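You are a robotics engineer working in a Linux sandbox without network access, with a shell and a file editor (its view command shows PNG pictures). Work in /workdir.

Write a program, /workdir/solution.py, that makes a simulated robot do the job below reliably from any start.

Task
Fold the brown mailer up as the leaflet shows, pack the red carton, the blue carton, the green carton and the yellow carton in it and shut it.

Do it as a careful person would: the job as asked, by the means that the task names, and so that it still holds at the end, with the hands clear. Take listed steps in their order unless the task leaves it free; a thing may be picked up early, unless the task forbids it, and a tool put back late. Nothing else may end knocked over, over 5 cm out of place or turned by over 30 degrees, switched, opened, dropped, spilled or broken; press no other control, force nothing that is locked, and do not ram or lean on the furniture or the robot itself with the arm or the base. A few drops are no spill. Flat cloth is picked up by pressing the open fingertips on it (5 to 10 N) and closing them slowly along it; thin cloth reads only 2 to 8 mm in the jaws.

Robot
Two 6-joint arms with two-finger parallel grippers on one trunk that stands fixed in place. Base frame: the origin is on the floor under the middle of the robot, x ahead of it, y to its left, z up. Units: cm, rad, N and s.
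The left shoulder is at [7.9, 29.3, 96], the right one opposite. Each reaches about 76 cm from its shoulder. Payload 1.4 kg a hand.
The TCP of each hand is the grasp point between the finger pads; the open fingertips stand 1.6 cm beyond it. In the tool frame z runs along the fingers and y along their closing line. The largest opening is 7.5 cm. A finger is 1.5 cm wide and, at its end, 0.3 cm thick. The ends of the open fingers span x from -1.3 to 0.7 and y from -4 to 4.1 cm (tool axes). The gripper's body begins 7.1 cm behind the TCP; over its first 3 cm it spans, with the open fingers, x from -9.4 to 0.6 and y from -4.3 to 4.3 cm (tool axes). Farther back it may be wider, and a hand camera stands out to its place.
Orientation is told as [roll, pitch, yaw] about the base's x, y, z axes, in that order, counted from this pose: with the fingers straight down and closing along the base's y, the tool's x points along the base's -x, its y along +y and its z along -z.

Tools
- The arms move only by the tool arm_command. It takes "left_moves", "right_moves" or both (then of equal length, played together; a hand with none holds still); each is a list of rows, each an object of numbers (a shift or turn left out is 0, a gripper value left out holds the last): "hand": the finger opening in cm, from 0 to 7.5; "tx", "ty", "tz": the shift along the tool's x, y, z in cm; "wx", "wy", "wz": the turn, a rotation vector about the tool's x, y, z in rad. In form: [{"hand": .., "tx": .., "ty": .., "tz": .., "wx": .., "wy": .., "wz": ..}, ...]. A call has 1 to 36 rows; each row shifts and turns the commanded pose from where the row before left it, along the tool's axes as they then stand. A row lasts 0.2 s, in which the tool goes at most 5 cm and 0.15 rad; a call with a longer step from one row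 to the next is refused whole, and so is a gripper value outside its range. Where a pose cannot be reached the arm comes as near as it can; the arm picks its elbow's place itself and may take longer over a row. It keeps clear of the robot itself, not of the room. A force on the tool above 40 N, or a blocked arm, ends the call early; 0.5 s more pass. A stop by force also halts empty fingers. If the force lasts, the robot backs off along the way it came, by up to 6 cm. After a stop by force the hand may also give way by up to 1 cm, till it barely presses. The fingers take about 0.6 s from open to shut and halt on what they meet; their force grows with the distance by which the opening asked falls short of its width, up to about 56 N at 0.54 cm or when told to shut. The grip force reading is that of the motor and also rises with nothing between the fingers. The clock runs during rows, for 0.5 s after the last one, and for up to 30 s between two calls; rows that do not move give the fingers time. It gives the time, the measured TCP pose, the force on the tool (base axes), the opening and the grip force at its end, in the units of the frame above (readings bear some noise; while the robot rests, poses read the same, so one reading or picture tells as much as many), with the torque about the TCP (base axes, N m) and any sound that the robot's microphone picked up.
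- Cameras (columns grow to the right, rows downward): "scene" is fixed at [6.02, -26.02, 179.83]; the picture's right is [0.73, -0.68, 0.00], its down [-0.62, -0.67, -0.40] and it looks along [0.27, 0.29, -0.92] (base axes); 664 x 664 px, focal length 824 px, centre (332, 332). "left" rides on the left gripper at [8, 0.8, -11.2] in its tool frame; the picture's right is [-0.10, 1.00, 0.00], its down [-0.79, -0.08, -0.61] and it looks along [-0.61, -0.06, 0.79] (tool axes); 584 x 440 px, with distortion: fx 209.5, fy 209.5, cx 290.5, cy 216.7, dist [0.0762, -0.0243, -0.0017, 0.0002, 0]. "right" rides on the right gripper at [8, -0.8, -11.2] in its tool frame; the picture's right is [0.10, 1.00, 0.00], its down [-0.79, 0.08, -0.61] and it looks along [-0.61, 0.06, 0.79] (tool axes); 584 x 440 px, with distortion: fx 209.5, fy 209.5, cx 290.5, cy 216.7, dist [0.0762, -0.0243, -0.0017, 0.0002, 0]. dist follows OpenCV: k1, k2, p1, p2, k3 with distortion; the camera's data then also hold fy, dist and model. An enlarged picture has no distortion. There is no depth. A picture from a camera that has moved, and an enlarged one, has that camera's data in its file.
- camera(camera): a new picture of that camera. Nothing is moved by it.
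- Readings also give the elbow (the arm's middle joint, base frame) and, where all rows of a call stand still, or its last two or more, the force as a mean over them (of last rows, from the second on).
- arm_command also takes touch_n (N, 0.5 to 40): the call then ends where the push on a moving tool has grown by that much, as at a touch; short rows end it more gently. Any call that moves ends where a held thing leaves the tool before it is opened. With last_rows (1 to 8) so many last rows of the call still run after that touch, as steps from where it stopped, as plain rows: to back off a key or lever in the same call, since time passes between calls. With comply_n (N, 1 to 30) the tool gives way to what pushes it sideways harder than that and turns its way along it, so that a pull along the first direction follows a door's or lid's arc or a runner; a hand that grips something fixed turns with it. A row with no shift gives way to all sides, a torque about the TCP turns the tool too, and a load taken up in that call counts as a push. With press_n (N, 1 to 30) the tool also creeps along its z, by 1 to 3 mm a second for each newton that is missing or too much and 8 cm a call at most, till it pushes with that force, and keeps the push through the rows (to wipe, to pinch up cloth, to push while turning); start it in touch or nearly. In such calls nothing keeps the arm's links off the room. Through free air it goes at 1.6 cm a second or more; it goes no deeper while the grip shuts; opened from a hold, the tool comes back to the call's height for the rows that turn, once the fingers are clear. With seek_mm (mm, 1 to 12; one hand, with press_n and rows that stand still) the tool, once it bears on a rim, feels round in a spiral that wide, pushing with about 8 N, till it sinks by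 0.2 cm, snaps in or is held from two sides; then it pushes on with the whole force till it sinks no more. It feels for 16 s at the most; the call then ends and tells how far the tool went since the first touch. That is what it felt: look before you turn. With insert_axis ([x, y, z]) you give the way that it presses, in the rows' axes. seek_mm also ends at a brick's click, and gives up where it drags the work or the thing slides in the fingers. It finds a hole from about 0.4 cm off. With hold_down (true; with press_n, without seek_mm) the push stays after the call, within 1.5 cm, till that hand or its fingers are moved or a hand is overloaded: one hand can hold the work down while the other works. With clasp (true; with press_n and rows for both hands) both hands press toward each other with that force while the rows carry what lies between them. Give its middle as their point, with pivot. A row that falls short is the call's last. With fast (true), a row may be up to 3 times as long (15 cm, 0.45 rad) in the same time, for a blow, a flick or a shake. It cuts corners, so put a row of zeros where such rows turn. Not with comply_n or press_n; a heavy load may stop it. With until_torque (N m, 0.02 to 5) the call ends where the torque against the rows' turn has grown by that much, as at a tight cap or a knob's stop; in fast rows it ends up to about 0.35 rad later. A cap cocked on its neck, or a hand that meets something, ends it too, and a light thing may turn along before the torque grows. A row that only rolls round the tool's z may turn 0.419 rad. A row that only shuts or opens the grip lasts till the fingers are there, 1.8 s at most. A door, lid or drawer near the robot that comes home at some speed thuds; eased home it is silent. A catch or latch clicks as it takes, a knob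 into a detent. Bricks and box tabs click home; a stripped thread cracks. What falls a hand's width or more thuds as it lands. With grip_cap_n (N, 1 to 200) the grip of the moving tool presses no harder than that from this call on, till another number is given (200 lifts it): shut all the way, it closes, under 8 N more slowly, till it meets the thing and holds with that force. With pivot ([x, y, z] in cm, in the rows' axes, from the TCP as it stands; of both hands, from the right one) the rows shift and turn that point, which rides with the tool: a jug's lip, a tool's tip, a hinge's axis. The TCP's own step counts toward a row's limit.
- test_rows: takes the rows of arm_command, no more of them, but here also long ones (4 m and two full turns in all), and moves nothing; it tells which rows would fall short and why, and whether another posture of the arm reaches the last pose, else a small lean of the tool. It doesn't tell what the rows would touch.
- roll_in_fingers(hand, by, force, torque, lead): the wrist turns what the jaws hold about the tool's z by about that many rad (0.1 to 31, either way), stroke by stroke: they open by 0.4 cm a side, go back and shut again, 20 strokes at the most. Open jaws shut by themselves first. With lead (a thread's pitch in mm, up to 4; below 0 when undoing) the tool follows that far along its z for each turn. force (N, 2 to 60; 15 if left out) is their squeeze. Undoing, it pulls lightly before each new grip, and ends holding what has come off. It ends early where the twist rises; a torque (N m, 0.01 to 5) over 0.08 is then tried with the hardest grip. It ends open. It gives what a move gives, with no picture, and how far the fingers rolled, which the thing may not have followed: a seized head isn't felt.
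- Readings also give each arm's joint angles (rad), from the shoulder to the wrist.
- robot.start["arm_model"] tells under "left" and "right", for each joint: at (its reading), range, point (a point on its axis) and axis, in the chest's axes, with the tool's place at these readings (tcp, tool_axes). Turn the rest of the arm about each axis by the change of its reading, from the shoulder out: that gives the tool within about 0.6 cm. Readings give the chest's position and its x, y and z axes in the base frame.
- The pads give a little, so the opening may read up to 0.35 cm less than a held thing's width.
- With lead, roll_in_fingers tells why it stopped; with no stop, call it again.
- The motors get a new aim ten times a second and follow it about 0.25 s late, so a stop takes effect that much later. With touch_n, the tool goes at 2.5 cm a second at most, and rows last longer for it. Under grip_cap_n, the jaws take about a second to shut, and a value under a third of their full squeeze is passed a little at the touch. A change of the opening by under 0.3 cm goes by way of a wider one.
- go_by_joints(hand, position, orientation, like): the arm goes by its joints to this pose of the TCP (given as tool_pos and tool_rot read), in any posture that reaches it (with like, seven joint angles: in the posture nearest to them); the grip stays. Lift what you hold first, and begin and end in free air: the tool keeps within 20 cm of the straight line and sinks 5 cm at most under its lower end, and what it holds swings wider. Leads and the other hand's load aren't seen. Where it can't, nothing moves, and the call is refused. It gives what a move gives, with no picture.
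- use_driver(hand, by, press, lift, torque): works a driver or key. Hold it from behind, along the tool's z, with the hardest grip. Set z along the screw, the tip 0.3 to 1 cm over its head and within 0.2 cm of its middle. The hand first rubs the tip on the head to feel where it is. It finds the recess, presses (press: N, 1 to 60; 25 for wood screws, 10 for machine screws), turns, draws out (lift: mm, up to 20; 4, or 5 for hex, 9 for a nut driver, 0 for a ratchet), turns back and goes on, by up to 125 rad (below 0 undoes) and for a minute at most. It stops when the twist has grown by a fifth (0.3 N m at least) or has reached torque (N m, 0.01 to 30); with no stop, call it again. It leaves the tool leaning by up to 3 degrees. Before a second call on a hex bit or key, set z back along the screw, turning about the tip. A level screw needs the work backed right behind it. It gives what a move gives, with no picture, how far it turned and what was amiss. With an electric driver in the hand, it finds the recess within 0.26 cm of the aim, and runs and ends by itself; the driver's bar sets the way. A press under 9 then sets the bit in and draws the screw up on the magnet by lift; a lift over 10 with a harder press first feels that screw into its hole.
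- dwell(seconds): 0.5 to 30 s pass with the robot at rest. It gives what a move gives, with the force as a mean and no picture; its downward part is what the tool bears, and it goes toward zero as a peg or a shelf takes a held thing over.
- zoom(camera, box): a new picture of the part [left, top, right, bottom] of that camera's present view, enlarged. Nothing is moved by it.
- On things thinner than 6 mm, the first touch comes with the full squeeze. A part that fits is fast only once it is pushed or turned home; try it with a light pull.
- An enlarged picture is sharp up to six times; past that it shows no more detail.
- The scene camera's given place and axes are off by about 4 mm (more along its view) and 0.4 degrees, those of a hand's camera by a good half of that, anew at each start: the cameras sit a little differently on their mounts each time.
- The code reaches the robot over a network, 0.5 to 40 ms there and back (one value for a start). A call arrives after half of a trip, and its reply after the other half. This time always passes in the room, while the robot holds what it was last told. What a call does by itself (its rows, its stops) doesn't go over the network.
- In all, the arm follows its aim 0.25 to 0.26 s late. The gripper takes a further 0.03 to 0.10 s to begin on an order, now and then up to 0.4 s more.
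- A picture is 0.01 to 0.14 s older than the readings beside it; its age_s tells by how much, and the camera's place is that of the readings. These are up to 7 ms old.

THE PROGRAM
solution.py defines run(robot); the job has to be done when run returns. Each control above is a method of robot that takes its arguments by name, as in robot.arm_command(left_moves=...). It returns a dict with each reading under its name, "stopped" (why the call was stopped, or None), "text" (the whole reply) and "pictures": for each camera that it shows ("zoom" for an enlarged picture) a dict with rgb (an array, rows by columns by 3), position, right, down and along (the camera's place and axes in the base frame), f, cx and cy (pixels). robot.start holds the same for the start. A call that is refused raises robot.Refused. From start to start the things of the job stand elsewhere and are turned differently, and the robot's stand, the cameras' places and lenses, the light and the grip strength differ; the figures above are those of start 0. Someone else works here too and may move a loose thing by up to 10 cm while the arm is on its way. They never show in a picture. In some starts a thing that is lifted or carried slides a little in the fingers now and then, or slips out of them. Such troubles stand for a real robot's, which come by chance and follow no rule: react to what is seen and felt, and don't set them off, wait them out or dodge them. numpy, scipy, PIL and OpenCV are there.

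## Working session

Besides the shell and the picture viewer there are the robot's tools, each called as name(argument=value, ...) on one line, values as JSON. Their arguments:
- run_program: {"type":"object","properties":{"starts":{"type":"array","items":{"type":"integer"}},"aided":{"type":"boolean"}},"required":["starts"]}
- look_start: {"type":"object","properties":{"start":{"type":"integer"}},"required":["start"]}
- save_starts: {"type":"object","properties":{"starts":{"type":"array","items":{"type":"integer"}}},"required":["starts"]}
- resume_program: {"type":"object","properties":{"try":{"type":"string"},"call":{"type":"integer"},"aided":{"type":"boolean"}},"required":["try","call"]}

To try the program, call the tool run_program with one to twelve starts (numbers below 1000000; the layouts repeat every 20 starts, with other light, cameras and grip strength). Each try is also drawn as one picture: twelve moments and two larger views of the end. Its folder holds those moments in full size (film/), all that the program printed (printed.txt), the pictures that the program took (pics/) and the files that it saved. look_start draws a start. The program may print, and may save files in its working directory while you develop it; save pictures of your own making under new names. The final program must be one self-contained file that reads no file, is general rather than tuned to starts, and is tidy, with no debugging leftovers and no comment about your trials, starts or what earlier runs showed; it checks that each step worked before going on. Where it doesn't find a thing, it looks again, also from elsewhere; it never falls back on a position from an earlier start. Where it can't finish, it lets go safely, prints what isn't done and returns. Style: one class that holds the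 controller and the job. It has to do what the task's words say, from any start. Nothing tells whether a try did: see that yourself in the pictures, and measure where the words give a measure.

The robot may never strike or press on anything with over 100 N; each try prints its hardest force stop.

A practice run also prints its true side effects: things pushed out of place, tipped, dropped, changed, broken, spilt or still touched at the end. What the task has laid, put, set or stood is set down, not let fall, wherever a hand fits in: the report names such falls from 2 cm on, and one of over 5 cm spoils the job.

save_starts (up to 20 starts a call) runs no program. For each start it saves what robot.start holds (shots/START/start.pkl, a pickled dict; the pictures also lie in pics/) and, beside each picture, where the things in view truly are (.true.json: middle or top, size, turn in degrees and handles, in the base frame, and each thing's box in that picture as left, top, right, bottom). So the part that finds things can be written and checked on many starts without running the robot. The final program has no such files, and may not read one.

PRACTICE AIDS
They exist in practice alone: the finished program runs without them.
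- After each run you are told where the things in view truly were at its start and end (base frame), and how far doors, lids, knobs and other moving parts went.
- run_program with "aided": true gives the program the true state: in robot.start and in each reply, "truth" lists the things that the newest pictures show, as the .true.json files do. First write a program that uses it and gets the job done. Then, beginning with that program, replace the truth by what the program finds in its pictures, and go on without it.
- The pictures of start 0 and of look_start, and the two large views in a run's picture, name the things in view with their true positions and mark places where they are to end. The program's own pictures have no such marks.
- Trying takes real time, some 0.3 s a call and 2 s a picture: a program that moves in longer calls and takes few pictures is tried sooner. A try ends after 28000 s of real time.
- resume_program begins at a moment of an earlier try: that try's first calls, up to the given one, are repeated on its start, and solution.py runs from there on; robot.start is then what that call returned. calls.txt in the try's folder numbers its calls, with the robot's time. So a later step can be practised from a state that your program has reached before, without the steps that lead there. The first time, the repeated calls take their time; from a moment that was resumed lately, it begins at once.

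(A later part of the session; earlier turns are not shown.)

```bash
cd /workdir && cat src/g_job.py src/z_dev.py; cat dev/sum.py
```

```text
    # ------------------------------------------------------------------ the job

    def recover(self):
        """Lets go and takes both hands clear, from wherever trouble has left them."""
        for s in sorted(SIDES, key=lambda s: self.arm[s].holds is not None):
            self.escape(s)

    def until(self, what, done, action, s, *hinges, tries=4):
        """Repeats an action of one hand until a look at some hinges shows that it has worked."""
        for attempt in range(tries):
            if done():
                return
            try:
                action(attempt)
                self.withdraw(s)
            except InterruptedError as trouble:
                print(f'{what}: {trouble}')
                self.recover()
            self.look(*hinges)
        if not done():
            raise RuntimeError(f'{what} did not work')

    def set_crease(self, s, hinge, action, angle, least, wanted, most):
        """Bends a hinge to an angle, and farther each time, until it comes to rest at `least` or more."""
        def bend(attempt):
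            nonlocal angle
            if attempt and self.fold[hinge] > least - 25:
                angle = min(angle + (wanted - self.fold[hinge]) / 0.62, most)
            action(angle)
        name = hinge if isinstance(hinge, str) else f'{NAME[hinge[1]]} {hinge[0]}'
        self.until(f'folding the {name}', lambda: self.fold[hinge] >= least, bend, s, hinge)

    def handle_carton(self, colour, action):
        """Does something with a carton and looks where it lies then.  Gives False if it is out of reach."""
        try:
            if not action(colour):
                return False
            self.free_hands()
            self.find_cartons([colour])
        except InterruptedError as trouble:
            print(f'moving the {colour} carton: {trouble}')
            self.recover()
            self.look()
            self.find_cartons()
        return True

    def make_room(self):
        self.free_hands()
        for colour in 5 * COLOURS:
            if self.in_the_way(self.cartons[colour], self.work):
                self.handle_carton(colour, self.clear_away)

    def near_hand(self):
        """The hand toward which the mailer lies or is turned."""
        return LEFT if self.box[1] + 3 * self.box[2] > 0 else RIGHT

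    def lead_hand(self):
        """The hand that gets at its back ear more easily."""
        def cost(s):
            pry = Way(vec(7.3, 15.5, 0.3), stance(inward=15), 4)
            return self.strain(s, pry) + self.to_base(s, pry).p[0] / 5 - 5 * min(self.room(s, pry, None), 1)
        return min(SIDES, key=cost)

    def raise_back(self):
        s = self.lead
        self.until('lifting the back wall', lambda: self.fold['back'] > 22,
                   lambda attempt: self.lift_back(s, attempt), s, 'back', ('back ear', s), tries=12)
        s = self.near_hand()
        self.set_crease(s, 'back', lambda angle: self.fold_back(s, angle), 151, 84.5, 88, 162)

    def raise_front(self):
        s = self.near_hand()
        self.until('lifting the front wall', lambda: self.fold['front'] > 30, lambda _: self.lift_front(s), s, 'front')
        s = self.near_hand()
        self.set_crease(s, 'front', lambda angle: self.fold_front(s, angle), 148, 84, 88, 162)

    def fold_ears(self):
        for s, wall in product(SIDES, END):
            self.set_crease(s, (wall + ' ear', s), lambda angle: self.fold_ear(s, wall, angle),
                            140 + 5 * END[wall], 60, 78, 160)

    def fold_sides(self):
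        for s in SIDES[::-1]:
            self.until(f'raising the {NAME[s]} wall', lambda: self.fold['outer', s] > 25, lambda _: self.raise_flap(s),
                       s, ('outer', s))
            self.until(f'locking the {NAME[s]} wall', lambda: s in self.latched, lambda _: self.lock_side(s),
                       s, ('outer', s), ('top', s), ('inner', s), tries=6)

    def pack_cartons(self):
        self.free_hands()
        self.find_cartons()
        for _ in range(24):
            waiting = sorted((colour for colour in COLOURS if not self.is_packed(self.cartons[colour])),
                             key=lambda colour: self.cartons[colour].pose[0])
            if not waiting:
                return
            if not any(self.handle_carton(colour, action) for action in (self.pack, self.fetch) for colour in waiting):
                self.make_way(waiting)
        raise RuntimeError('the cartons could not all be packed')

    def fold_flaps(self):
        self.set_crease(LEFT, 'tuck', lambda angle: self.fold_tuck(LEFT, angle), 96, 50, 58, 108)
        for s in SIDES:
            self.set_crease(s, ('wing', s), lambda angle: self.fold_wing(s, angle), 163, 85, 93, 170)

    def shut(self):
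        s = self.near_hand()
        self.until('lowering the lid', lambda: self.fold['lid'] > 18, lambda _: self.lower_lid(s), s, 'lid', 'tuck')
        self.until('tucking the lid in', lambda: self.fold['lid'] > 62, lambda _: self.tuck_in(s),
                   s, 'lid', 'tuck', tries=6)
        self.press_lid(s)
        self.withdraw(s)
        self.look('lid', 'tuck')
        if self.fold['lid'] < 86:
            raise InterruptedError('the lid has sprung open')

    def steps(self):
        return [('find the mailer and the cartons', self.survey), ('make room', self.make_room),
                ('raise the back wall', self.raise_back), ('raise the front wall', self.raise_front),
                ('fold the ears in', self.fold_ears), ('lock the side walls', self.fold_sides),
                ('pack the cartons', self.pack_cartons), ('fold the wings and the tuck', self.fold_flaps),
                ('shut the lid', self.shut)]

    def run(self):
        steps, setbacks = self.steps(), 0
        while steps and setbacks < 6:
            try:
                if setbacks:
                    self.recover()
                steps[0][1]()
                steps, setbacks = steps[1:], 0
            except (InterruptedError, self.robot.Refused) as trouble:
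                print(f'{steps[0][0]}: {trouble}')
                setbacks += 1
            except RuntimeError as trouble:
                print(f'Giving up: {trouble}.')
                break
        with suppress(RuntimeError, self.robot.Refused):
            self.recover()
        print(f'Not done: {", ".join(name for name, _ in steps)}.' if steps else 'The mailer is folded, packed and shut.')


def run(robot):
    MailerJob(robot).run()


# ======================================================================== DEV
import pickle, sys, base64, traceback, os
np.set_printoptions(suppress=True, linewidth=250, precision=2)
TN = {'front wall': 'front', 'back wall': 'back', 'lid': 'lid', 'tuck flap': 'tuck'}
SH = {'base': 'tip', 'front': 'F', 'back': 'B', 'lid': 'Lid', 'tuck': 'T'}
for s_ in SIDES:
    for a_, b_, c_ in (('front ear', 'front ear', 'fe'), ('back ear', 'back ear', 'be'), ('outer wall', 'outer', 'o'), ('wall top', 'top', 't'), ('inner wall', 'inner', 'i'), ('lid wing', 'wing', 'w')):
        TN[NAME[s_] + ' ' + a_] = (b_, s_); SH[b_, s_] = NAME[s_][0].upper() + c_
fm = lambda v, d=1: ','.join('%.*f' % (d, x + 0) for x in v)
class Tap:
    def __init__(t, r, job): t.r = r; t.job = job; t.start = r.start; t.Refused = r.Refused; t.n = 0
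    def __getattr__(t, k):
        def f(**kw):
            t.n += 1; out = getattr(t.r, k)(**kw); t.job.absorb(out); t.job.keep(k, kw, out); return out
        return f
class Dev(MailerJob):
    def __init__(s, robot):
        s.log = open('log.txt', 'w'); s.T = dict(fold=dict.fromkeys(HINGES, 0.), cartons={}); s.shown = dict(s.T['fold']); s.recs = []; s.stand_in = type(robot).__name__ == 'Sim'
        tap = Tap(robot, s)
        if STATE:
            d = pickle.loads(base64.b64decode(STATE)); tap.n = d.pop('n'); s.__dict__.update(thaw(d)); s.robot = tap
            for a in s.arm.values(): vars(a).setdefault('adrift', False)
        else: MailerJob.__init__(s, tap)
        s.absorb(robot.start)
    def say(s, *a): print(*a, file=s.log, flush=True)
    def absorb(s, out):
        s.fresh = set()
        for t in out.get('truth', []):
            if t['name'] == 'brown mailer': s.T['box'] = vec(*t['centre'][:2], (t['yaw'] + 180) % 180 - 90); s.T['z'] = t['centre'][2] - 74; s.T['tilt'] = s.T['fold']['base'] = t['tilt']; s.fresh.add('box')
            elif 'now' in t: s.T['fold'][TN[t['name'][13:]]] = t['now']; s.fresh.add(TN[t['name'][13:]]); s.T.setdefault('when', {})[TN[t['name'][13:]]] = s.robot.n
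            elif t['name'].endswith('carton'): s.T['cartons'][t['name'][:-7]] = t
    def keep(s, k, kw, out):
        if k in ('zoom', 'camera') and out.get('pictures') and SAVE:
            pic = dict(list(out['pictures'].values())[0]); pic['rgb'] = cv2.imencode('.png', pic['rgb'])[1]
            os.makedirs('rec', exist_ok=True); pickle.dump(dict(n=s.robot.n, k=k, kw=kw, pic=pic, truth=out.get('truth'), T=s.T, state=s.frozen()), open('rec/%04d.pkl' % s.robot.n, 'wb'))
    def tr(s, full=False):
        if 'box' not in s.T: return ''
        o = 'box %s/%.0f' % (fm(s.T['box']), s.T['tilt'])
        for k, a in list(s.T['fold'].items())[1:]:
            if abs(a - s.shown[k]) > 2 or (full and abs(a) > 1.5): o += ' %s=%.0f' % (SH[k], a); s.shown[k] = a
        return o
    def caller(s):
        f = sys._getframe(2)
        while f.f_code.co_name in ('go', 'move', 'settle'): f = f.f_back
        return f.f_code.co_name
    def move(s, ways, **kw):
        h = list(ways)[0]
        if s.caller() in SPLIT and len(ways) == 1 and len(ways[h]) > 1:
            for w in ways[h][:-1]: s.move({h: [w]}, **dict(kw, wait=0)); PICS and s.view(SCENE, corners(frame(s.box)[0] + 10 * Z, vec(9, 14, 12)))
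            return s.move({h: ways[h][-1:]}, **kw)
        try: MailerJob.move(s, ways, **kw)
        finally:
            h = list(ways)[0]; L = s.reading; a = s.aim(h).p; F = s.to_box(h, frame(s.box)[0] + L[NAME[h] + '_contact_force']).p; st = s.solve(h, *s.arm[h].aim[:2], s.arm[h].q)[1]
            s.say('%d %.0f %s %s @%s e%s F%s w%.2f' % (s.robot.n, L['t'], s.caller(), NAME[h][0], fm(a), fm(s.tip(h) - a), fm(F, 0), s.width(h)), 'STRAIN%d' % st if st > 4 else '', s.tr())
            if s.stand_in and s.caller() in SNAP: s.robot.r.snap(s.caller())
    def play(s, rows, options):
        out = MailerJob.play(s, rows, options); x = [l for l in s.reading['text'].split('\n') if 'heard' in l or 'HIT' in l]
        s.absorb(s.reading)
        if out[0] or x: s.say('  !!', (out[0] or '').replace("(the readings are from after the stop)", "")[:150], *x)
        return out
    def frozen(s):
        return freeze({k: v for k, v in s.__dict__.items() if k not in ('log', 'recs', 'robot', 'stand_in', 'steps')} | dict(n=s.robot.n, reading={k: v for k, v in s.reading.items() if k != 'pictures'}))
    def mark(s, name):
        pickle.dump(s.frozen(), open('state_%s.pkl' % name, 'wb')); s.say('== MARK', name, 'call', s.robot.n, 't', s.reading['t'], s.tr(True))
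        if s.stand_in: s.robot.r.dump(name)
    def until(s, what, *a, **k):
        s.say('--', what); MailerJob.until(s, what, *a, **k)
    def blind(s): return s.stand_in and not RENDER
    def true_cartons(s):
        return {c: Block(vec(*t['centre'][:2], t['yaw']), CARTON) for c, t in s.T['cartons'].items()}
    def survey(s):
        if not s.blind(): return MailerJob.survey(s)
        s.box = s.T['box']; s.cartons = s.true_cartons(); o, A = frame(s.box)
        P = np.vstack([o + p.outline @ A.T for p in PANELS.values()] + [block_points(c) for c in s.cartons.values()])[:, :2]; s.table = np.array([P.min(0), P.max(0)]); s.leaflet = vec(s.box[0] + 31, s.box[1]); s.lead = s.lead_hand(); s.choose_work_place()
    def look(s, *hinges):
        s.asked = hinges; s.looks = getattr(s, 'looks', 0) + 1
        if s.blind(): s.robot.zoom()
        elif TRUTH: s.mailer_views(3)
        else:
            n0 = s.robot.n; pri = dict(s.fold)
            try: MailerJob.look(s, *hinges)
            except InterruptedError:
                if not GUARD: s.say('  GUARD LOST', n0 + 1); raise
                s.say('  GUARD lost')
            if s.robot.n - n0 > 3: s.say('  WIDE look', n0 + 1, s.robot.n - n0)
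        if TRUTH or s.blind(): s.box = s.T['box'] + NOISE * np.random.randn(3) * [.1, .1, .5]; s.fold.update(s.T['fold']); s.say('  look', s.tr(), *['[%s=%.0f%s]' % (SH[h], s.fold[h], '' if s.robot.n - s.T.get('when', {}).get(h, 0) < 4 else '?') for h in hinges])
        else:
            new = lambda h: h == 'base' or s.T.get('when', {}).get(h, 0) > n0
            s.say('  look', n0 + 1, fm(s.box), *['[%s=%.0f]' % (SH[h], s.fold[h]) for h in hinges], *(['| err', fm(s.box - s.T['box'])] + ['%s%+.0f%s' % (SH[h], s.fold[h] - a, '' if new(h) else '?') for h, a in s.T['fold'].items() if abs(s.fold[h] - a) > (2 if h in hinges else 5) and (new(h) or h in hinges)] if 'box' in s.T else []))
            if 'box' in s.T:
                bad = [h for h, a in s.T['fold'].items() if new(h) and abs(s.fold[h] - a) > (25 if h[0] in ('top', 'inner') else 12)]
                far = np.abs((s.box - s.T['box']) * [1, 1, .25]).max() > .8
                if bad or far: s.say('  GUARD', n0 + 1, 'pose' * bool(far), *['%s %.0f>%.0f(%.0f)' % (SH[h], pri[h], s.fold[h], s.T['fold'][h]) for h in bad])
                if far and GUARD: s.box = s.T['box']
                if GUARD: s.fold.update({h: s.T['fold'][h] for h in s.T['fold'] if h in bad or (far and new(h))})
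    def find_cartons(s, *a):
        if s.blind(): s.look(); s.cartons = s.true_cartons()
        else: MailerJob.find_cartons(s, *a)
        s.say('  cartons', *['%s %s/%.0f' % (c, fm(s.to_box(1, frame(b.pose)[0]).p[:2]), (b.pose[2] - s.box[2]) % 180) for c, b in s.cartons.items()])
    def see_carton(s, eye, colour, guess):
        if s.blind(): return 0, s.true_cartons()[colour]
        m, b = MailerJob.see_carton(s, eye, colour, guess)
        if b: s.say('  see', NAME[eye], '%.2f' % m, s.cerr(colour, b), '' if b.size[2] == 2 else 'TIPPED')
        return m, b
    def cerr(s, c, b):
        if c not in s.T['cartons']: return c + ' ?'
        e = b.pose - s.true_cartons()[c].pose; e[2] = (e[2] + 90) % 180 - 90; return c + ' ' + fm(e)
    def find_blank(s, *a):
        MailerJob.find_blank(s, *a); s.say('  blank', fm(s.box, 2), s.tr(), 'leaflet', s.leaflet)
        if 'box' in s.T and not s.arm[1].fit.any():
            (a, A), (b, B) = frame(s.box), frame(s.T['box']); s.scene = s.scene._replace(p=b + B @ A.T @ (s.scene.p - a), R=B @ A.T @ s.scene.R); s.box = s.T['box']
    def calibrate(s, h):
        global fit_arm; keep = fit_arm; got = []
        def spy(arm, sg): got[:] = sg; return keep(arm, sg)
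        fit_arm = spy
        try: ok = MailerJob.calibrate(s, h)
        finally: fit_arm = keep
        arm = s.arm[h]; E = []
        for q, seen in got:
            p, R = true_pose(arm, q, arm.fit); c = mounted(arm.lens, p, R, arm.fit); W = seen.R @ c.R.T; E.append(np.r_[seen.p + W @ (p - c.p) - p, np.degrees(rotation_vector(W))])
        s.say('  CAL', NAME[h], len(got), 'rms', fm(np.std(E, 0), 2), 'fit', fm(arm.fit, 1)); return ok
    def view(s, eye, points=None):
        f = sys._getframe(1); who = []
        while f.f_back: who.append(f.f_code.co_name); f = f.f_back
        s.why = dict(eye=eye, who=who, hinges=getattr(s, 'asked', ())); return MailerJob.view(s, eye, points)
def freeze(x):
    if isinstance(x, SimpleNamespace): return ('__ns', freeze(vars(x)))
    if hasattr(x, '_fields'): return ('__nt', type(x).__name__, [freeze(v) for v in x])
    if isinstance(x, dict): return {k: freeze(v) for k, v in x.items()}
    return [freeze(v) for v in x] if isinstance(x, list) else x
def thaw(x):
    if isinstance(x, tuple) and len(x) and isinstance(x[0], str):
        if x[0] == '__ns': return SimpleNamespace(**thaw(x[1]))
        if x[0] == '__nt': return globals()[x[1]](*thaw(x[2]))
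    if isinstance(x, dict): return {k: thaw(v) for k, v in x.items()}
    return [thaw(v) for v in x] if isinstance(x, list) else x
GUARD = False; ANCHOR = False; SPLIT = (); PICS = False; RENDER = False; STATE = None; TRUTH = True; SAVE = True; NOISE = 0; SNAP = (); FIRST = 0; LAST = 9; EXTRA = None
def run(robot):
    j = Dev(robot); globals()['print'] = lambda *a, **k: __import__('builtins').print(*a, **(k or dict(file=j.log, flush=True)))
    try:
        if ANCHOR: [j.anchor(h) for h in SIDES if not j.arm[h].holds]
        steps = [(name, lambda k=k, step=step: (step(), j.mark(k + 1))) for k, (name, step) in list(enumerate(j.steps()))[FIRST:LAST]]
        j.steps = lambda: steps; j.run()
        if EXTRA: EXTRA(j)
    except Exception:
        j.say('FAILED', ''.join(traceback.format_exc().splitlines(True)[-1 if sys.exc_info()[0] is RuntimeError else -8:]))
    j.say('END', j.tr(True))
"sum.py RUN [start..] : one compact summary per try"
import sys,re,glob
for f in sorted(glob.glob('/workdir/runs/%s_*/log.txt'%sys.argv[1]),key=lambda f:int(re.search(r'start(\d+)',f)[1])):
    n=re.search(r'start(\d+)',f)[1]
    if sys.argv[2:] and n not in sys.argv[2:]: continue
    o=[]
    for l in open(f):
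        if l.startswith('== MARK'): o.append('|%s@%s'%(l.split()[2],l.split()[4]))
        elif l.startswith('  look') and '[' in l:
            H=re.findall(r'\[(\w+)=(-?\d+)\]',l); H=H[:1] if H[0][1] in('89','90','91') and len(H)==3 else H
            for h,a in H:
                e=re.search(r' %s([+-]\d+\??)'%h,l.split('|')[-1])
                if a not in('0','-0'): o.append('%s%s'%(h,a)+('(%s)'%e[1] if e and abs(int(e[1].strip('?')))>3 else ''))
        elif 'GUARD' in l or 'WIDE' in l: o.append('<'+' '.join(l.split()).replace('WIDE look','W')[:70]+'>')
        elif '!!' in l:
            if 'thud' in l: o.append('THUD')
        elif l.startswith('  CAL'):
            w=l.split()
            if max(map(float,w[4].split(',')[:3]))>.12 or int(w[2])<10: o.append('<CAL %s %s %s>'%(w[1],w[2],w[4]))
        elif re.match(r'[a-z]|FAILED R|\w*Error|Stopped|The mailer',l): o.append('{'+re.sub(r'stopped in row \d+ |the |\(the read.*|; the comm.*|approached as far as the arm can: ','',l.strip())[:110]+'}')
        elif l.startswith('END'): o.append('END '+' '.join(re.findall(r'box \S+|\b(?:Lid|T|[LR]w)=\S+',l)))
    p=[]
    for x in o:
        if x[0]=='{' and x in p: x='{"}'
        p.append(x)
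    print('##',n,*p)
```

```bash
cd /workdir && awk '/MARK 8/{f=1} f' runs/076_start7/log.txt | head -90 | cut -c1-170
```

```text
== MARK 8 call 550 t 816.7 box 37.2,-1.3,1.0/0 F=86 B=91 T=64 Lfe=89 Lbe=89 Lo=90 Lt=81 Li=98 Lw=95 Rfe=89 Rbe=89 Ro=90 Rt=81 Ri=98 Rw=93
-- lowering the lid
551 820 withdraw l @-5.5,2.5,3.6 e0.1,0.0,-0.0 F-2,1,1 w0.26  box 37.2,-1.3,1.0/0
552 821 withdraw l @-5.5,2.5,3.6 e0.0,-0.1,-0.0 F-0,2,-1 w3.95  box 37.2,-1.3,1.0/0
553 822 withdraw l @-5.3,2.5,7.6 e0.2,-0.2,0.0 F3,-2,-2 w3.95  box 37.2,-1.3,1.0/0
554 826 withdraw l @0.3,24.0,14.0 e0.0,-0.1,0.1 F-4,-1,-0 w7.49  box 37.2,-1.3,1.0/0
  look 555 37.1,-1.3,0.8 | err -0.1,0.0,-0.2
558 832 approach l @4.4,-1.5,19.3 e-0.2,0.4,-0.3 F-7,2,-0 w4.25 STRAIN27 box 37.2,-1.3,1.0/0
559 834 lower_lid l @4.7,-1.5,15.3 e0.1,1.0,-1.1 F-2,2,2 w1.85 STRAIN30 box 35.8,-1.2,1.0/0 Lid=1
560 837 lower_lid l @1.0,-1.5,14.4 e-0.2,0.5,-0.6 F4,-3,-0 w1.85  box 32.2,-0.9,3.0/0
  WIDE look 561 6
  look 561 32.1,-0.9,2.6 | err -0.1,0.0,-0.4
lowering the lid: the box slides instead
567 846 withdraw l @5.9,-2.1,14.4 e0.2,0.2,-0.2 F1,-0,-0 w1.85  box 32.2,-0.9,3.0/0
568 847 withdraw l @5.9,-2.1,14.4 e0.1,0.1,-0.2 F1,-1,-0 w1.85  box 32.2,-0.9,3.0/0
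570 857 withdraw l @1.1,24.0,14.0 e-0.2,-0.1,0.2 F4,1,-1 w7.49  box 32.2,-0.9,3.0/0
571 858 withdraw r @-1.1,24.0,14.0 e-0.1,0.1,-0.2 F3,0,-1 w7.48  box 32.2,-0.9,3.0/0
  look 572 32.2,-0.8,2.7 [Lid=4] [T=66] | err -0.0,0.1,-0.3
575 864 approach r @-5.3,2.5,7.6 e-0.6,0.5,-0.3 F0,1,2 w4.01  box 32.2,-0.9,3.0/0
576 865 hold_front r @-5.3,2.5,3.6 e-0.3,0.3,-0.2 F1,-0,2 w4.01  box 32.2,-0.9,3.0/0
577 866 pinch r @-5.3,2.5,3.6 e0.0,0.2,-0.1 F-1,-1,2 w0.25  box 32.3,-0.8,3.0/0
578 868 carry r @-5.3,2.5,3.6 e0.1,0.3,-0.1 F-4,0,2 w0.25  box 37.2,-1.5,0.0/0
579 869 hold_front r @-5.3,2.5,3.6 e0.0,0.3,-0.2 F2,-2,12 w0.25  box 37.2,-1.5,0.0/0
  look 580 37.2,-1.5,0.2 | err -0.0,0.0,0.2
582 871 withdraw l @0.1,24.0,14.0 e0.0,-0.2,0.1 F-3,0,-1 w7.49  box 37.2,-1.5,0.0/0
583 872 withdraw r @-5.4,2.4,3.6 e0.0,0.2,-0.1 F-3,2,-0 w0.25  box 37.2,-1.5,0.0/0
584 873 withdraw r @-5.4,2.4,3.6 e0.1,0.2,-0.0 F-2,1,0 w3.96  box 37.2,-1.5,0.0/0
585 874 withdraw r @-5.3,2.5,7.6 e0.2,0.1,0.1 F-0,-1,-2 w3.96  box 37.2,-1.5,0.0/0
586 878 withdraw r @-0.1,24.0,14.0 e0.3,0.2,-0.0 F-3,-1,0 w7.50  box 37.2,-1.5,0.0/0
  look 587 37.1,-1.5,-0.0 | err -0.1,-0.0,-0.0
590 884 approach l @3.8,-1.5,19.2 e-0.1,0.4,-0.0 F-6,3,-0 w4.18 STRAIN25 box 37.2,-1.5,0.0/0
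591 886 lower_lid l @4.1,-1.5,15.2 e-0.3,-0.0,0.2 F-6,1,5 w1.86 STRAIN6 box 37.3,-1.7,0.0/0 Lid=4 T=99
592 888 lower_lid l @1.0,-1.5,14.4 e-0.4,-0.1,-0.2 F3,-3,5 w1.86  box 37.3,-1.7,0.0/0 Lid=26 T=95
  look 593 37.2,-1.8,0.6 | err -0.1,-0.1,0.6
595 895 lower_lid l @-3.5,-1.5,10.4 e-0.6,0.2,-0.5 F1,-2,2 w1.82  box 37.3,-1.7,0.0/0 Lid=63 T=69
596 896 lower_lid l @-2.5,-1.5,11.8 e0.7,-0.7,0.3 F-2,2,0 w1.81  box 38.5,-2.4,4.0/0 Lid=48
597 897 withdraw l @0.0,-1.5,19.0 e0.2,-0.2,-0.1 F-2,1,-0 w5.03  box 38.5,-2.4,4.0/0 Lid=35 T=64
598 902 withdraw l @0.3,24.0,14.0 e0.1,-0.0,0.1 F-1,-0,1 w7.47  box 38.5,-2.4,4.0/0
  look 599 38.4,-2.4,4.3 [Lid=35] [T=65] | err -0.1,-0.0,0.3
-- tucking the lid in
602 906 approach r @8.5,0.0,2.2 e-0.3,0.4,-0.1 F-4,-0,2 w0.00  box 38.5,-2.4,4.0/0
603 908 tuck_in r @6.0,0.0,2.2 e-0.1,0.2,-0.2 F5,0,-3 w0.00  box 38.4,-2.4,4.0/0
604 912 approach l @-0.7,-1.5,18.2 e-0.1,-0.2,0.1 F-3,2,-1 w5.49  box 38.4,-2.4,4.0/0
605 913 tuck_in l @-0.7,-1.5,13.2 e-0.4,0.1,0.0 F-1,1,3 w5.51  box 38.4,-2.4,4.0/0 T=68
606 915 tuck_in l @-0.9,-1.5,11.9 e0.5,-0.2,0.1 F-5,4,1 w5.18  box 38.5,-2.5,4.0/0 Lid=43 T=73
607 916 tuck_in l @-0.9,-1.5,11.9 e0.3,-0.1,-0.0 F1,0,2 w5.18  box 38.5,-2.5,4.0/0
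608 916 tuck_in l @-0.9,-1.5,11.9 e0.2,-0.1,0.0 F-5,4,1 w5.16  box 38.5,-2.5,4.0/0 T=69
609 917 tuck_in l @-0.7,-1.5,11.6 e-0.5,0.1,-0.1 F3,-3,2 w4.69  box 38.5,-2.5,4.0/0 Lid=49
610 918 tuck_in l @-0.7,-1.5,11.6 e-0.2,0.0,-0.1 F-0,-2,1 w4.69  box 38.5,-2.5,4.0/0
611 919 tuck_in l @-0.7,-1.5,11.6 e-0.1,0.0,-0.1 F-2,0,0 w4.69  box 38.6,-2.5,4.0/0
612 920 tuck_in l @-0.7,-1.5,11.3 e-0.3,-0.0,-0.0 F1,-4,3 w4.26  box 38.7,-2.5,4.0/0 Lid=54
613 921 tuck_in l @-0.7,-1.5,11.3 e-0.3,0.0,-0.0 F1,-4,4 w4.32  box 38.7,-2.4,3.0/0
614 922 tuck_in l @-0.7,-1.5,11.3 e0.2,-0.2,0.2 F-7,3,5 w4.32  box 38.7,-2.5,3.0/0 T=65
615 923 tuck_in l @-1.4,-1.5,10.1 e-0.2,0.2,-0.1 F-1,-2,4 w4.32  box 38.7,-2.5,3.0/0 Lid=67
616 924 tuck_in l @-1.4,-1.5,10.1 e-0.1,0.1,0.0 F-7,2,3 w4.32  box 38.7,-2.5,3.0/0
617 924 tuck_in l @-1.4,-1.5,10.1 e-0.1,0.1,0.0 F-4,-3,4 w4.32  box 38.7,-2.4,3.0/0
618 926 tuck_in l @-1.8,-1.5,9.2 e-0.4,0.3,-0.2 F-3,-3,3 w3.88  box 38.8,-2.4,3.0/0 Lid=75
619 926 tuck_in l @-1.8,-1.5,9.2 e-0.4,0.3,-0.3 F-4,-3,3 w3.89  box 38.8,-2.4,3.0/0
620 927 tuck_in l @-1.8,-1.5,9.2 e-0.4,0.2,-0.2 F-7,1,1 w3.89  box 38.8,-2.4,3.0/0
621 928 tuck_in l @-2.2,-1.5,8.3 e-0.4,0.3,-0.3 F-4,-2,2 w3.88  box 38.8,-2.4,3.0/0 Lid=82 T=60
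622 928 tuck_in l @-2.2,-1.5,8.3 e-0.3,0.0,-0.1 F-7,2,-1 w3.89  box 38.8,-2.4,3.0/0
623 929 tuck_in l @-2.2,-1.5,8.3 e-0.3,0.1,-0.1 F-6,1,2 w3.89  box 38.8,-2.4,3.0/0
624 930 tuck_in l @-2.5,-1.5,7.6 e-0.2,-0.5,0.2 F-6,-2,4 w3.88  box 38.8,-2.4,3.0/0 Lid=84 T=47
625 931 tuck_in l @-2.5,-1.5,7.6 e-0.2,-0.5,0.2 F-7,-2,4 w3.88  box 38.8,-2.4,3.0/0
626 932 tuck_in l @-2.5,-1.5,7.6 e-0.2,-0.6,0.3 F-6,-2,5 w3.88  box 38.8,-2.4,3.0/0
627 934 tuck_in l @-3.3,-1.5,7.3 e0.7,-0.4,0.4 F-1,3,4 w4.67  box 38.0,-2.4,0.0/1 T=51
628 938 tuck_in l @-4.2,-1.5,6.8 e0.9,-0.1,0.2 F-1,3,11 w5.61  box 37.4,-2.6,-2.0/0
629 939 withdraw l @-4.2,-1.5,6.8 e0.9,-0.1,0.2 F-2,5,4 w5.66  box 37.4,-2.6,-2.0/0
630 941 withdraw l @-2.5,-1.5,16.6 e0.1,-0.3,0.1 F-4,3,-1 w7.49  box 37.4,-2.6,-2.0/0 Lid=51
631 945 withdraw l @1.8,23.9,14.0 e-0.1,0.0,-0.0 F-2,-1,1 w7.49  box 37.4,-2.6,-2.0/0
  look 632 37.4,-2.5,-2.0 [Lid=53] [T=52] | err -0.0,0.1,-0.0 Lid+2
634 948 withdraw r @8.5,0.0,2.2 e0.3,0.1,-0.0 F-5,-1,2 w0.00  box 37.4,-2.6,-2.0/0
635 950 withdraw r @0.9,24.0,14.0 e0.2,-0.1,0.2 F4,1,-0 w7.47  box 37.4,-2.6,-2.0/0
  look 636 37.3,-2.6,-2.3 | err -0.1,-0.0,-0.3 Rw+6
639 954 approach r @8.5,-0.0,2.2 e-0.1,0.3,0.1 F-3,1,1 w0.00  box 37.4,-2.6,-2.0/0
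640 956 tuck_in r @6.0,-0.0,2.2 e-0.2,0.3,-0.2 F3,1,-3 w0.00  box 37.4,-2.6,-2.0/0
641 960 approach l @-2.5,-1.5,16.6 e0.1,-0.2,0.4 F-2,2,-2 w5.84  box 37.4,-2.6,-2.0/0
642 962 tuck_in l @-2.5,-1.5,11.6 e-0.3,0.1,0.1 F-1,1,2 w5.84  box 37.4,-2.6,-2.0/0 T=54
643 963 tuck_in l @-2.4,-1.5,10.0 e0.6,-0.1,0.3 F-5,2,0 w5.19  box 37.5,-2.6,-3.0/0 Lid=57 T=77
644 963 tuck_in l @-2.4,-1.5,10.0 e0.3,-0.0,0.1 F-4,3,1 w5.18  box 37.5,-2.6,-3.0/0 T=72
645 964 tuck_in l @-2.4,-1.5,10.0 e0.1,-0.1,0.1 F-1,1,2 w5.18  box 37.5,-2.6,-3.0/0 T=69
646 965 tuck_in l @-2.2,-1.5,9.7 e-0.3,0.3,-0.2 F3,-2,2 w4.67  box 37.6,-2.6,-3.0/0 Lid=64
647 966 tuck_in l @-2.2,-1.5,9.7 e0.0,0.1,-0.1 F-2,1,-0 w4.67  box 37.6,-2.6,-3.0/0 Lid=66
648 966 tuck_in l @-2.0,-1.5,9.6 e0.0,0.2,-0.0 F1,-3,2 w4.30  box 37.7,-2.6,-3.0/0 Lid=70 T=65
649 967 tuck_in l @-1.8,-1.5,9.5 e-0.2,0.2,-0.1 F1,-3,1 w4.30  box 37.7,-2.6,-3.0/0
650 968 tuck_in l @-1.8,-1.5,9.5 e-0.1,0.1,0.0 F-6,2,1 w4.31  box 37.7,-2.6,-3.0/0
651 969 tuck_in l @-1.8,-1.5,9.5 e0.0,0.1,0.0 F-4,0,1 w4.30  box 37.8,-2.6,-3.0/0
652 969 tuck_in l @-1.8,-1.5,9.2 e-0.3,0.3,-0.2 F-1,-3,2 w3.87  box 37.9,-2.6,-4.0/0 Lid=75
653 970 tuck_in l @-1.8,-1.5,9.2 e-0.2,0.3,-0.1 F-5,-2,3 w3.86  box 37.9,-2.6,-4.0/0
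654 971 tuck_in l @-1.8,-1.5,9.2 e-0.2,0.1,0.0 F-10,3,2 w3.87  box 37.9,-2.6,-4.0/0
```

```bash
cd /workdir && cat src/a_head.py src/b_ctrl.py
```

```text
"""Folds a flat mailer into a box, packs four cartons in it and shuts it.

Lengths are in cm, forces in N, and angles in degrees (joint angles in rad).

The box frame has its origin on the table under the middle of the mailer's base:
u points to the lid, v to the left, z up.  Every move is written for the left
hand in that frame and is mirrored in v for the right hand.  A hand's pose is
that of the point between its fingertips.
"""
import re
from collections import namedtuple
from contextlib import suppress
from copy import copy
from functools import cache
from itertools import product
from types import SimpleNamespace

import cv2
import numpy as np
from scipy.ndimage import map_coordinates
from scipy.optimize import least_squares
from scipy.spatial.distance import cdist
from scipy.spatial.transform import Rotation

LEFT, RIGHT = SIDES = (1, -1)
SCENE = 0
NAME = {LEFT: 'left', RIGHT: 'right', SCENE: 'scene'}
U, V, Z = np.eye(3)
TABLE = 74.0                                    # height
LEAFLET = 42.0                                  # width

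# The robot.
DOWN = np.diag([-1.0, 1.0, -1.0])               # tool axes with the fingers straight down
TIP = 1.6                                       # fingertips beyond the TCP
JOINTS = [0, 1, 3, 4, 5, 6]                     # the joints that move
STIFFNESS = np.array([250, 380, 250, 12, 10, 10.0])         # of the servos, N m / rad
FRICTION = np.array([0.4, 1.0, 0.8, 0.09, 0.08, 0.08])      # of the joints, N m
FLEX = np.radians([0.04, 0.04, 0.04, 0.5, 0.5, 0.5])        # unread bending, rad / N m

# Where a hand looks at the blank from to calibrate itself: distance, yaw, lean ahead and inward.
POSTURES = [(34, 0, 0, 30), (27, 30, 15, 45), (24, 0, -12, 25), (24, 0, 0, 0), (30, 40, 20, 5), (25, 0, 25, -12),
            (32, -45, 5, 0), (24, -90, 0, -8), (26, -90, 35, 10), (30, -130, 15, 20), (24, -90, -10, 20),
            (30, -90, 0, 60), (26, -80, 20, 42), (26, -40, 0, 35), (33, 0, 10, 45)]

# The mailer.
CARD = 0.3                                      # thickness
HALF_U, HALF_V = 5.15, 8.83                     # half the base
WALL, LID, EAR = 5.5, 9.9, 4.72                 # lengths from hinge to far end
EAR_V, WING_V = 8.5, 7.72                       # hinges of the ears and of the lid's wings
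BACK_HINGE = np.array([HALF_U, 0, CARD / 2])
FLAP_U = -2.4                                   # where the side flaps are handled
END = {'back': 1, 'front': -1}

# The cartons.
HUES = {'red': (0, 14, 0.5), 'blue': (218, 22, 0.4),        # hue, its spread, least saturation
        'green': (145, 35, 0.35), 'yellow': (47, 8, 0.58)}
COLOURS = list(HUES)
CARTON = np.array([6.2, 3.2, 2.0])

# A waypoint of a hand: tip, axes, opening and the force it is to exert.  None keeps the last.
Way = namedtuple('Way', 'p R grip force', defaults=(None,) * 4)


def vec(*values):
    return np.array(values, float)


def unit(vector):
    return vector / (np.linalg.norm(vector, axis=-1, keepdims=True) + 1e-12)


def dot(first, second):
    return (first * second).sum(-1)


def cos(angle):
    return np.cos(np.radians(angle))


def sin(angle):
    return np.sin(np.radians(angle))


def rotation(vector):
    """The matrix of a rotation vector in rad."""
    return cv2.Rodrigues(np.array(vector, float))[0]


def rotation_vector(matrix):
    return Rotation.from_matrix(matrix).as_rotvec()


def turn(x=0.0, y=0.0, z=0.0):
    """The matrix of a rotation vector in degrees."""
    return rotation(np.radians([x, y, z]))


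def frame(pose):
    """Origin and axes of something that lies on the table at (x, y, yaw)."""
    return vec(pose[0], pose[1], TABLE), turn(z=pose[2])


def stance(yaw=0.0, ahead=0.0, inward=0.0):
    """Tool axes: turned by yaw, then the fingers leant to point ahead and inward."""
    return turn(y=-ahead) @ turn(x=-inward) @ turn(z=yaw) @ DOWN


def arc(centre, start, toward, radius, angle):
    """The point at `angle` on a circle that begins along `start` and bends `toward`."""
    return centre + radius * (cos(angle) * start + sin(angle) * toward)


def swung(way, pivot, matrix):
    """A waypoint turned about a pivot."""
    return way._replace(p=pivot + matrix @ (way.p - pivot), R=matrix @ way.R)


def pads(first, second, pointing, force=None):
    """The waypoint that puts one fingertip on each of two points."""
    y = unit(second - first)
    z = unit(pointing - y * (pointing @ y))
    return Way((first + second) / 2, np.column_stack([np.cross(y, z), y, z]),
               min(np.linalg.norm(second - first), 7.5), force)


def on_flap(wall, end, force):
    """The waypoint that pushes a side flap's end, with the outer wall and the end at these angles from the table."""
    normal, over = arc(0, Z, -V, 1, end), 0.62 * (end > 180)
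    p = arc(arc(vec(FLAP_U, HALF_V - over, CARD / 2), V, Z, WALL, wall), V, Z, 4.2 - over, end) - 0.35 * normal
    return Way(p, stance(0, min(0.6 * wall, 30), np.interp(wall, [45, 85], [45, 28])), 0, force * normal)


def forward(arm, q):
    """Tip, tool axes, joint points and joint axes of an arm's nominal model."""
    R, shift, points, axes = np.eye(3), np.zeros(3), [], []
    for point, axis, angle in zip(arm.points, arm.axes, q - arm.home_q):
        step = rotation(axis * angle)
        points.append(R @ point + shift)
        axes.append(R @ axis)
        shift, R = shift + R @ (point - step @ point), R @ step
    return R @ arm.home_p + shift, R @ arm.home_R, np.array(points), np.array(axes)


def inverse(arm, p, R, q, margin=1.0):
    """Joint angles that put the tip at p and the axes as near R as the limits allow.

    Also gives by how many degrees the axes are missed.
    """
    low = arm.limits[:, 0] + margin * vec(0.05, 0.05, 0.75, 0.1, 0.1, 0.1)
    high = arm.limits[:, 1] - margin * vec(0.05, 0.05, 0.05, 0.1, 0.1, 0.1)
    q = np.clip(q, low, high)
    for _ in range(60):
        tip, tool, points, axes = forward(arm, q)
        error = np.r_[p - tip, 2 * rotation_vector(R @ tool.T)]
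        jacobian = np.r_[np.cross(axes, tip - points).T, 2 * axes.T]
        for _ in range(3):
            step = np.linalg.solve(jacobian.T @ jacobian + 0.02 * np.eye(6), jacobian.T @ error)
            stuck = ((q <= low) & (step < 0)) | ((q >= high) & (step > 0))
            if not stuck.any():
                break
            jacobian[:, stuck] = 0
        size = np.abs(step).max()
        q = np.clip(q + step * 0.3 / max(size, 0.3), low, high)
        if size < 5e-4:
            break
    return q, np.degrees(np.linalg.norm(error) / 2)


def joint_error(arm, q, fit):
    """True minus read joint angles: offsets, and bending under the arm's own weight."""
    tip, R, points, axes = forward(arm, q)
    masses = vec(0, 1.47, 0.98, 0.47, 0.4, 0.7)
    centres = np.array([points[0], points[1:3].mean(0), points[2:4].mean(0), points[4], points[5],
                        tip + R @ vec(-4.4, 0, -10.6)])
    levers = np.array([masses[j:] @ (centres[j:] - points[j]) for j in range(6)])
    torque = (np.cross(levers, -0.0981 * Z) * axes).sum(1)
    return np.radians(fit[:6]) + (FLEX + np.radians(fit[6:12])) * torque


def stand_error(fit):
    """Rotation and shift from an arm's nominal base frame to the true one."""
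    R, middle = turn(*fit[15:18]), vec(35, 0, TABLE)
    return R, middle - R @ middle + fit[12:15]


def true_pose(arm, q, fit):
    """Where tip and tool axes really are when the joints read q."""
    p, R = forward(arm, q + joint_error(arm, q, fit))[:2]
    tilt, shift = stand_error(fit)
    return tilt @ p + shift, tilt @ R


class MailerJob:
    """The controller of the two arms and the job they do.

    A step that meets trouble raises InterruptedError and is tried again; one that
    cannot be done raises RuntimeError, which ends the job.
    """

    def __init__(self, robot):
        self.robot = robot
        self.reading = robot.start
        self.arm = {s: self.make_arm(s) for s in SIDES}
        for s in SIDES:
            self.accept_pose(s)
        self.scene = self.given_scene = camera_of(robot.start['pictures']['scene'])
        self.grey = {eye: grey_of(robot.start['pictures'][NAME[eye]]) for eye in NAME}
        self.box = np.zeros(3)                  # x, y and yaw of the mailer
        self.work = np.zeros(3)                 # where it is folded and packed
        self.fold = dict.fromkeys(HINGES, 0.0)  # its hinges' angles
        self.latched = set()                    # sides whose tab has clicked home
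        self.cartons = {}                       # colour: where that carton was last seen
        self.table = None                       # corners of the area known to be table
        self.leaflet = None                     # x and y of the middle of its foot
        self.lead = LEFT                        # the hand that first lifts the blank
        self.clicks = 0

    # ------------------------------------------------------------------ controller

    def make_arm(self, s):
        """An arm's model and state.  `fit` holds its calibration."""
        model = self.reading['arm_model'][NAME[s]]
        chest = np.array(self.reading['chest position'])
        tool = Rotation.from_matrix(np.transpose(model['tool_axes'])).as_matrix()
        lens = camera_of(self.reading['pictures'][NAME[s]])
        p, R = self.read_pose(s)
        return SimpleNamespace(
            home_q=np.array(model['at'])[JOINTS], limits=np.array(model['range'])[JOINTS],
            points=np.array(model['point'])[JOINTS] + chest, axes=unit(np.array(model['axis'])[JOINTS]),
            home_p=chest + model['tcp'] + TIP * tool[:, 2], home_R=tool, fit=np.zeros(24),
            lens=lens._replace(p=R.T @ (lens.p - p), R=R.T @ lens.R),
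            aim=Way(grip=min(self.width(s), 7.5), force=np.zeros(3)), holds=None, way_out=[], trail=[], adrift=False)

    def read_pose(self, s):
        R = Rotation.from_euler('xyz', self.reading[NAME[s] + '_tool_rot']).as_matrix() @ DOWN
        return self.reading[NAME[s] + '_tool_pos'] + TIP * R[:, 2], R

    def read_joints(self, s):
        guess = np.array(self.reading[NAME[s] + '_joint angles'])[JOINTS]
        return inverse(self.arm[s], *self.read_pose(s), guess, margin=-1)[0]

    def width(self, s):
        return self.reading[NAME[s] + '_gripper_width']

    def load(self, s, q, force):
        """The joint torques with which a fingertip exerts a force."""
        tip, _, points, axes = forward(self.arm[s], q)
        return np.cross(axes, tip - points) @ force / 100

    def hand_pose(self, s):
        """Where a hand really is, in the base frame."""
        arm, q = self.arm[s], self.read_joints(s)
        return true_pose(arm, q - FLEX * self.load(s, q, arm.aim.force), arm.fit)

    def accept_pose(self, s):
        """Takes the pose that a hand has as the one it was sent to."""
        arm = self.arm[s]
        arm.aim = Way(*self.hand_pose(s), arm.aim.grip, np.zeros(3))
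        arm.q, arm.sent, arm.lead = self.read_joints(s), Way(*self.read_pose(s)), np.zeros(6)

    def to_base(self, s, way):
        """A waypoint in a hand's mirrored box frame, given in the base frame."""
        origin, axes = frame(self.box)
        mirror = vec(1, s, 1)
        p, R, force = (None if part is None else axes * mirror @ part for part in (way.p, way.R, way.force))
        return Way(None if p is None else origin + p, None if R is None else R * mirror, way.grip, force)

    def to_box(self, s, p, R=DOWN):
        """A pose in the base frame, given as a waypoint in a hand's mirrored box frame."""
        origin, axes = frame(self.box)
        mirror = vec(1, s, 1)
        return Way((p - origin) @ axes * mirror, (axes * mirror).T @ R * mirror)

    def tip(self, s):
        return self.to_box(s, *self.hand_pose(s)).p

    def aim(self, s):
        return self.to_box(s, *self.arm[s].aim[:2])

    def solve(self, s, p, R, q):
        """True joint angles for a pose in the base frame, and the degrees by which it is missed."""
        tilt, shift = stand_error(self.arm[s].fit)
        return inverse(self.arm[s], tilt.T @ (p - shift), tilt.T @ R, q)

    def strain(self, s, way):
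        """By how many degrees a hand's axes must give way for it to reach a waypoint."""
        return self.solve(s, *self.to_base(s, way)[:2], vec(0.3, 0.5, 1.6, 0.8, 1.57, 0))[1]

    def plan(self, s, ways, step):
        """Commanded tip, axes and opening, row by row, that take a hand through waypoints."""
        arm, commands = self.arm[s], []
        for way in ways:
            old = arm.aim
            new = arm.aim = off_beam(Way(*(a if b is None else b for a, b in zip(old, self.to_base(s, way)))))
            swing = rotation_vector(new.R @ old.R.T)
            count = int(np.ceil(max(1, np.linalg.norm(new.p - old.p) / step,
                                    np.linalg.norm(swing) / (0.125 * min(1, step)),
                                    np.linalg.norm(new.force - old.force) / 4)))
            notches = int(abs(new.grip - old.grip) / 0.32)      # the jaws make no smaller steps
            if not notches:
                arm.aim = new._replace(grip=old.grip)
            for part in np.arange(1, count + 1) / count:
                grip = old.grip + (new.grip - old.grip) * np.ceil(part * notches) / max(notches, 1)
                arm.trail.append(between(old, new._replace(grip=grip), part))
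                q = self.solve(s, *arm.trail[-1][:2], arm.q)[0]
                arm.lead = np.clip(arm.lead + 3 * (q - arm.q), -FRICTION / STIFFNESS, FRICTION / STIFFNESS)
                arm.q = q
                push = self.load(s, q, old.force + part * (new.force - old.force)) * (1 / STIFFNESS + FLEX)
                order = q - joint_error(arm, q, arm.fit) + arm.lead + push
                order = np.clip(order, arm.limits[:, 0] + 0.02, arm.limits[:, 1] - 0.02)
                commands.append(Way(*forward(arm, order)[:2], round(float(np.clip(grip, 0, 7.5)), 2)))
        return commands

    def rows(self, s, commands):
        """The rows of arm_command for a list of commands, each with its place in that list."""
        arm, rows = self.arm[s], []
        for index, (p, R, grip, _) in enumerate(commands):
            old_p, old_R, old_grip, _ = arm.sent
            shift = p - TIP * R[:, 2] - (old_p - TIP * old_R[:, 2])
            swing = rotation_vector(old_R.T @ R)
            count = int(np.ceil(max(1, np.linalg.norm(shift) / 4.95, np.linalg.norm(swing) / 0.148)))
            for k in range(count):
                values = np.r_[shift @ old_R @ rotation(swing * k / count), swing] / count
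                row = dict(zip(('tx', 'ty', 'tz', 'wx', 'wy', 'wz'), values.tolist()))
                rows.append((index, row if grip == old_grip else dict(row, hand=grip)))
            arm.sent = Way(p, R, grip)
        return rows

    def move(self, ways, step=4.0, wait=0.0, carrying=False, **options):
        """Takes each hand in `ways` through its waypoints at `step` cm a row, then waits."""
        trodden = {s: len(self.arm[s].trail) for s in ways}
        commands = {s: self.plan(s, ways[s], step) for s in ways}
        count = max(map(len, commands.values())) + round(wait / 0.2)
        commands = {s: (found + found[-1:] * count)[:count] for s, found in commands.items()}
        done = 0
        for _ in range(9):
            rows = {s: self.rows(s, found[done:]) for s, found in commands.items()}
            trouble, row = self.play({s: [row for _, row in found] for s, found in rows.items()}, options)
            if not trouble:
                if all(np.linalg.norm(self.tip(s) - self.aim(s).p) < 3.3 for s in ways):
                    return
                trouble, done = 'something is in the way of the hand', count
                break
            done += min(found[min(row, len(found) - 1)][0] for found in rows.values())
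            if 'out of reach' in trouble and done + 1 < count:
                done += 1
            elif 'left the tool' not in trouble or carrying:
                break
            for s in ways:
                self.arm[s].sent = Way(*self.read_pose(s))
        for s in ways:
            del self.arm[s].trail[trodden[s] + done:]
        if done < count:
            for s in SIDES:
                self.accept_pose(s)
        raise InterruptedError(trouble)

    def play(self, rows, options):
        """Sends rows to the robot.  Gives why it stopped, if it did, and in which row."""
        count = max(map(len, rows.values()))
        for first in range(0, count, 36):
            last = min(first + 36, count)
            moves = {NAME[s] + '_moves': (found + [{'tx': 0.0}] * count)[first:last] for s, found in rows.items()}
            self.reading = self.robot.arm_command(**moves, **options)
            text = self.reading['text']
            self.clicks += text.count('click')
            short = re.search(r'out of reach.*', text)
            trouble = self.reading['stopped'] or (short and short.group())
            if trouble:
                for arm in self.arm.values():
                    arm.adrift = True
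                row = re.search(r'row (\d+)', trouble)
                return trouble, (first + int(row.group(1)) if row else last) - 1
        return None, count

    def go(self, s, *ways, **options):
        self.move({s: ways}, **options)

    def settle(self, s, way, **options):
        """Goes to a waypoint in free air; gives the force that makes up for what it is missed by."""
        trim = np.zeros(3)
        for _ in range(3):
            self.go(s, way._replace(force=trim), **options)
            miss = (way.p - self.tip(s)) * vec(1, 1, 0)
            if np.linalg.norm(miss) < 0.12:
                break
            trim = np.clip(trim + 1.8 * miss, -1.5, 1.5)
        return trim

    def approach(self, s, *ways):
        """Goes through free air to the work, and notes the way to come back by."""
        self.arm[s].way_out = [Way(way.p, way.R) for way in reversed(ways)]
        self.go(s, *ways)

    def withdraw(self, s):
        """Lets go of whatever a hand holds or presses, and takes it back to where it watches from."""
        arm = self.arm[s]
        if arm.aim.force.any():
            self.go(s, Way(force=0 * Z))
        if arm.holds in ('front', 'lid', 'ear'):
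            self.go(s, Way(grip=4.0), wait=0.4)
        ways, arm.holds, arm.way_out = arm.way_out, None, []
        watch = self.to_box(s, vec(max(self.box[0], 31), self.box[1] + 24 * s, TABLE + 14), stance(inward=30 * s))
        if ways:
            self.go(s, ways[0], step=1.5)
        if ways or np.linalg.norm(self.aim(s).p - watch.p) > 3:
            self.go(s, *ways[1:], watch._replace(grip=7.5), grip_cap_n=200)
        arm.trail = []
        if arm.adrift:
            self.anchor(s)

    def anchor(self, s):
        """Commands a free hand's pose absolutely.  Rows are relative, and a stop leaves their origin in doubt."""
        p, R, _, _ = self.arm[s].sent
        self.reading = self.robot.go_by_joints(
            hand=NAME[s], position=(p - TIP * R[:, 2]).tolist(), like=self.reading[NAME[s] + '_joint angles'],
            orientation=Rotation.from_matrix(R @ DOWN).as_euler('xyz').tolist())
        self.arm[s].adrift = False

    def escape(self, s):
        """After trouble: takes a hand back the way it came, or else straight up.  A carton is put back where it was."""
        arm, here = self.arm[s], self.tip(s)
        back = [self.to_box(s, p, R)._replace(grip=grip) for p, R, grip, _ in arm.trail[::-1]]
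        while back[1:] and np.linalg.norm(back[1].p - here) < np.linalg.norm(back[0].p - here) + 0.01:
            del back[0]
        loaded = arm.holds in COLOURS and self.width(s) > 1.5
        unload = [way for way in back if loaded and way.grip]
        for attempt in range(4):
            if attempt or arm.holds in COLOURS and not loaded:
                p, R, _, _ = self.aim(s)
                clear = p - 2 * R[:, 2] + max(3, 9 - p[2]) * Z
                over = Way(unload[0].p + 8 * Z, unload[0].R) if unload else Way(vec(clear[0], max(clear[1], 20), clear[2]))
                arm.way_out = [Way(clear), over, *[Way(way.p) for way in unload[:1]], *unload]
            elif back and (loaded or not arm.holds):
                arm.way_out = back
            try:
                return self.withdraw(s)
            except InterruptedError as trouble:
                print(f'freeing the {NAME[s]} hand: {trouble}')
        raise RuntimeError(f'the {NAME[s]} hand is stuck')
```

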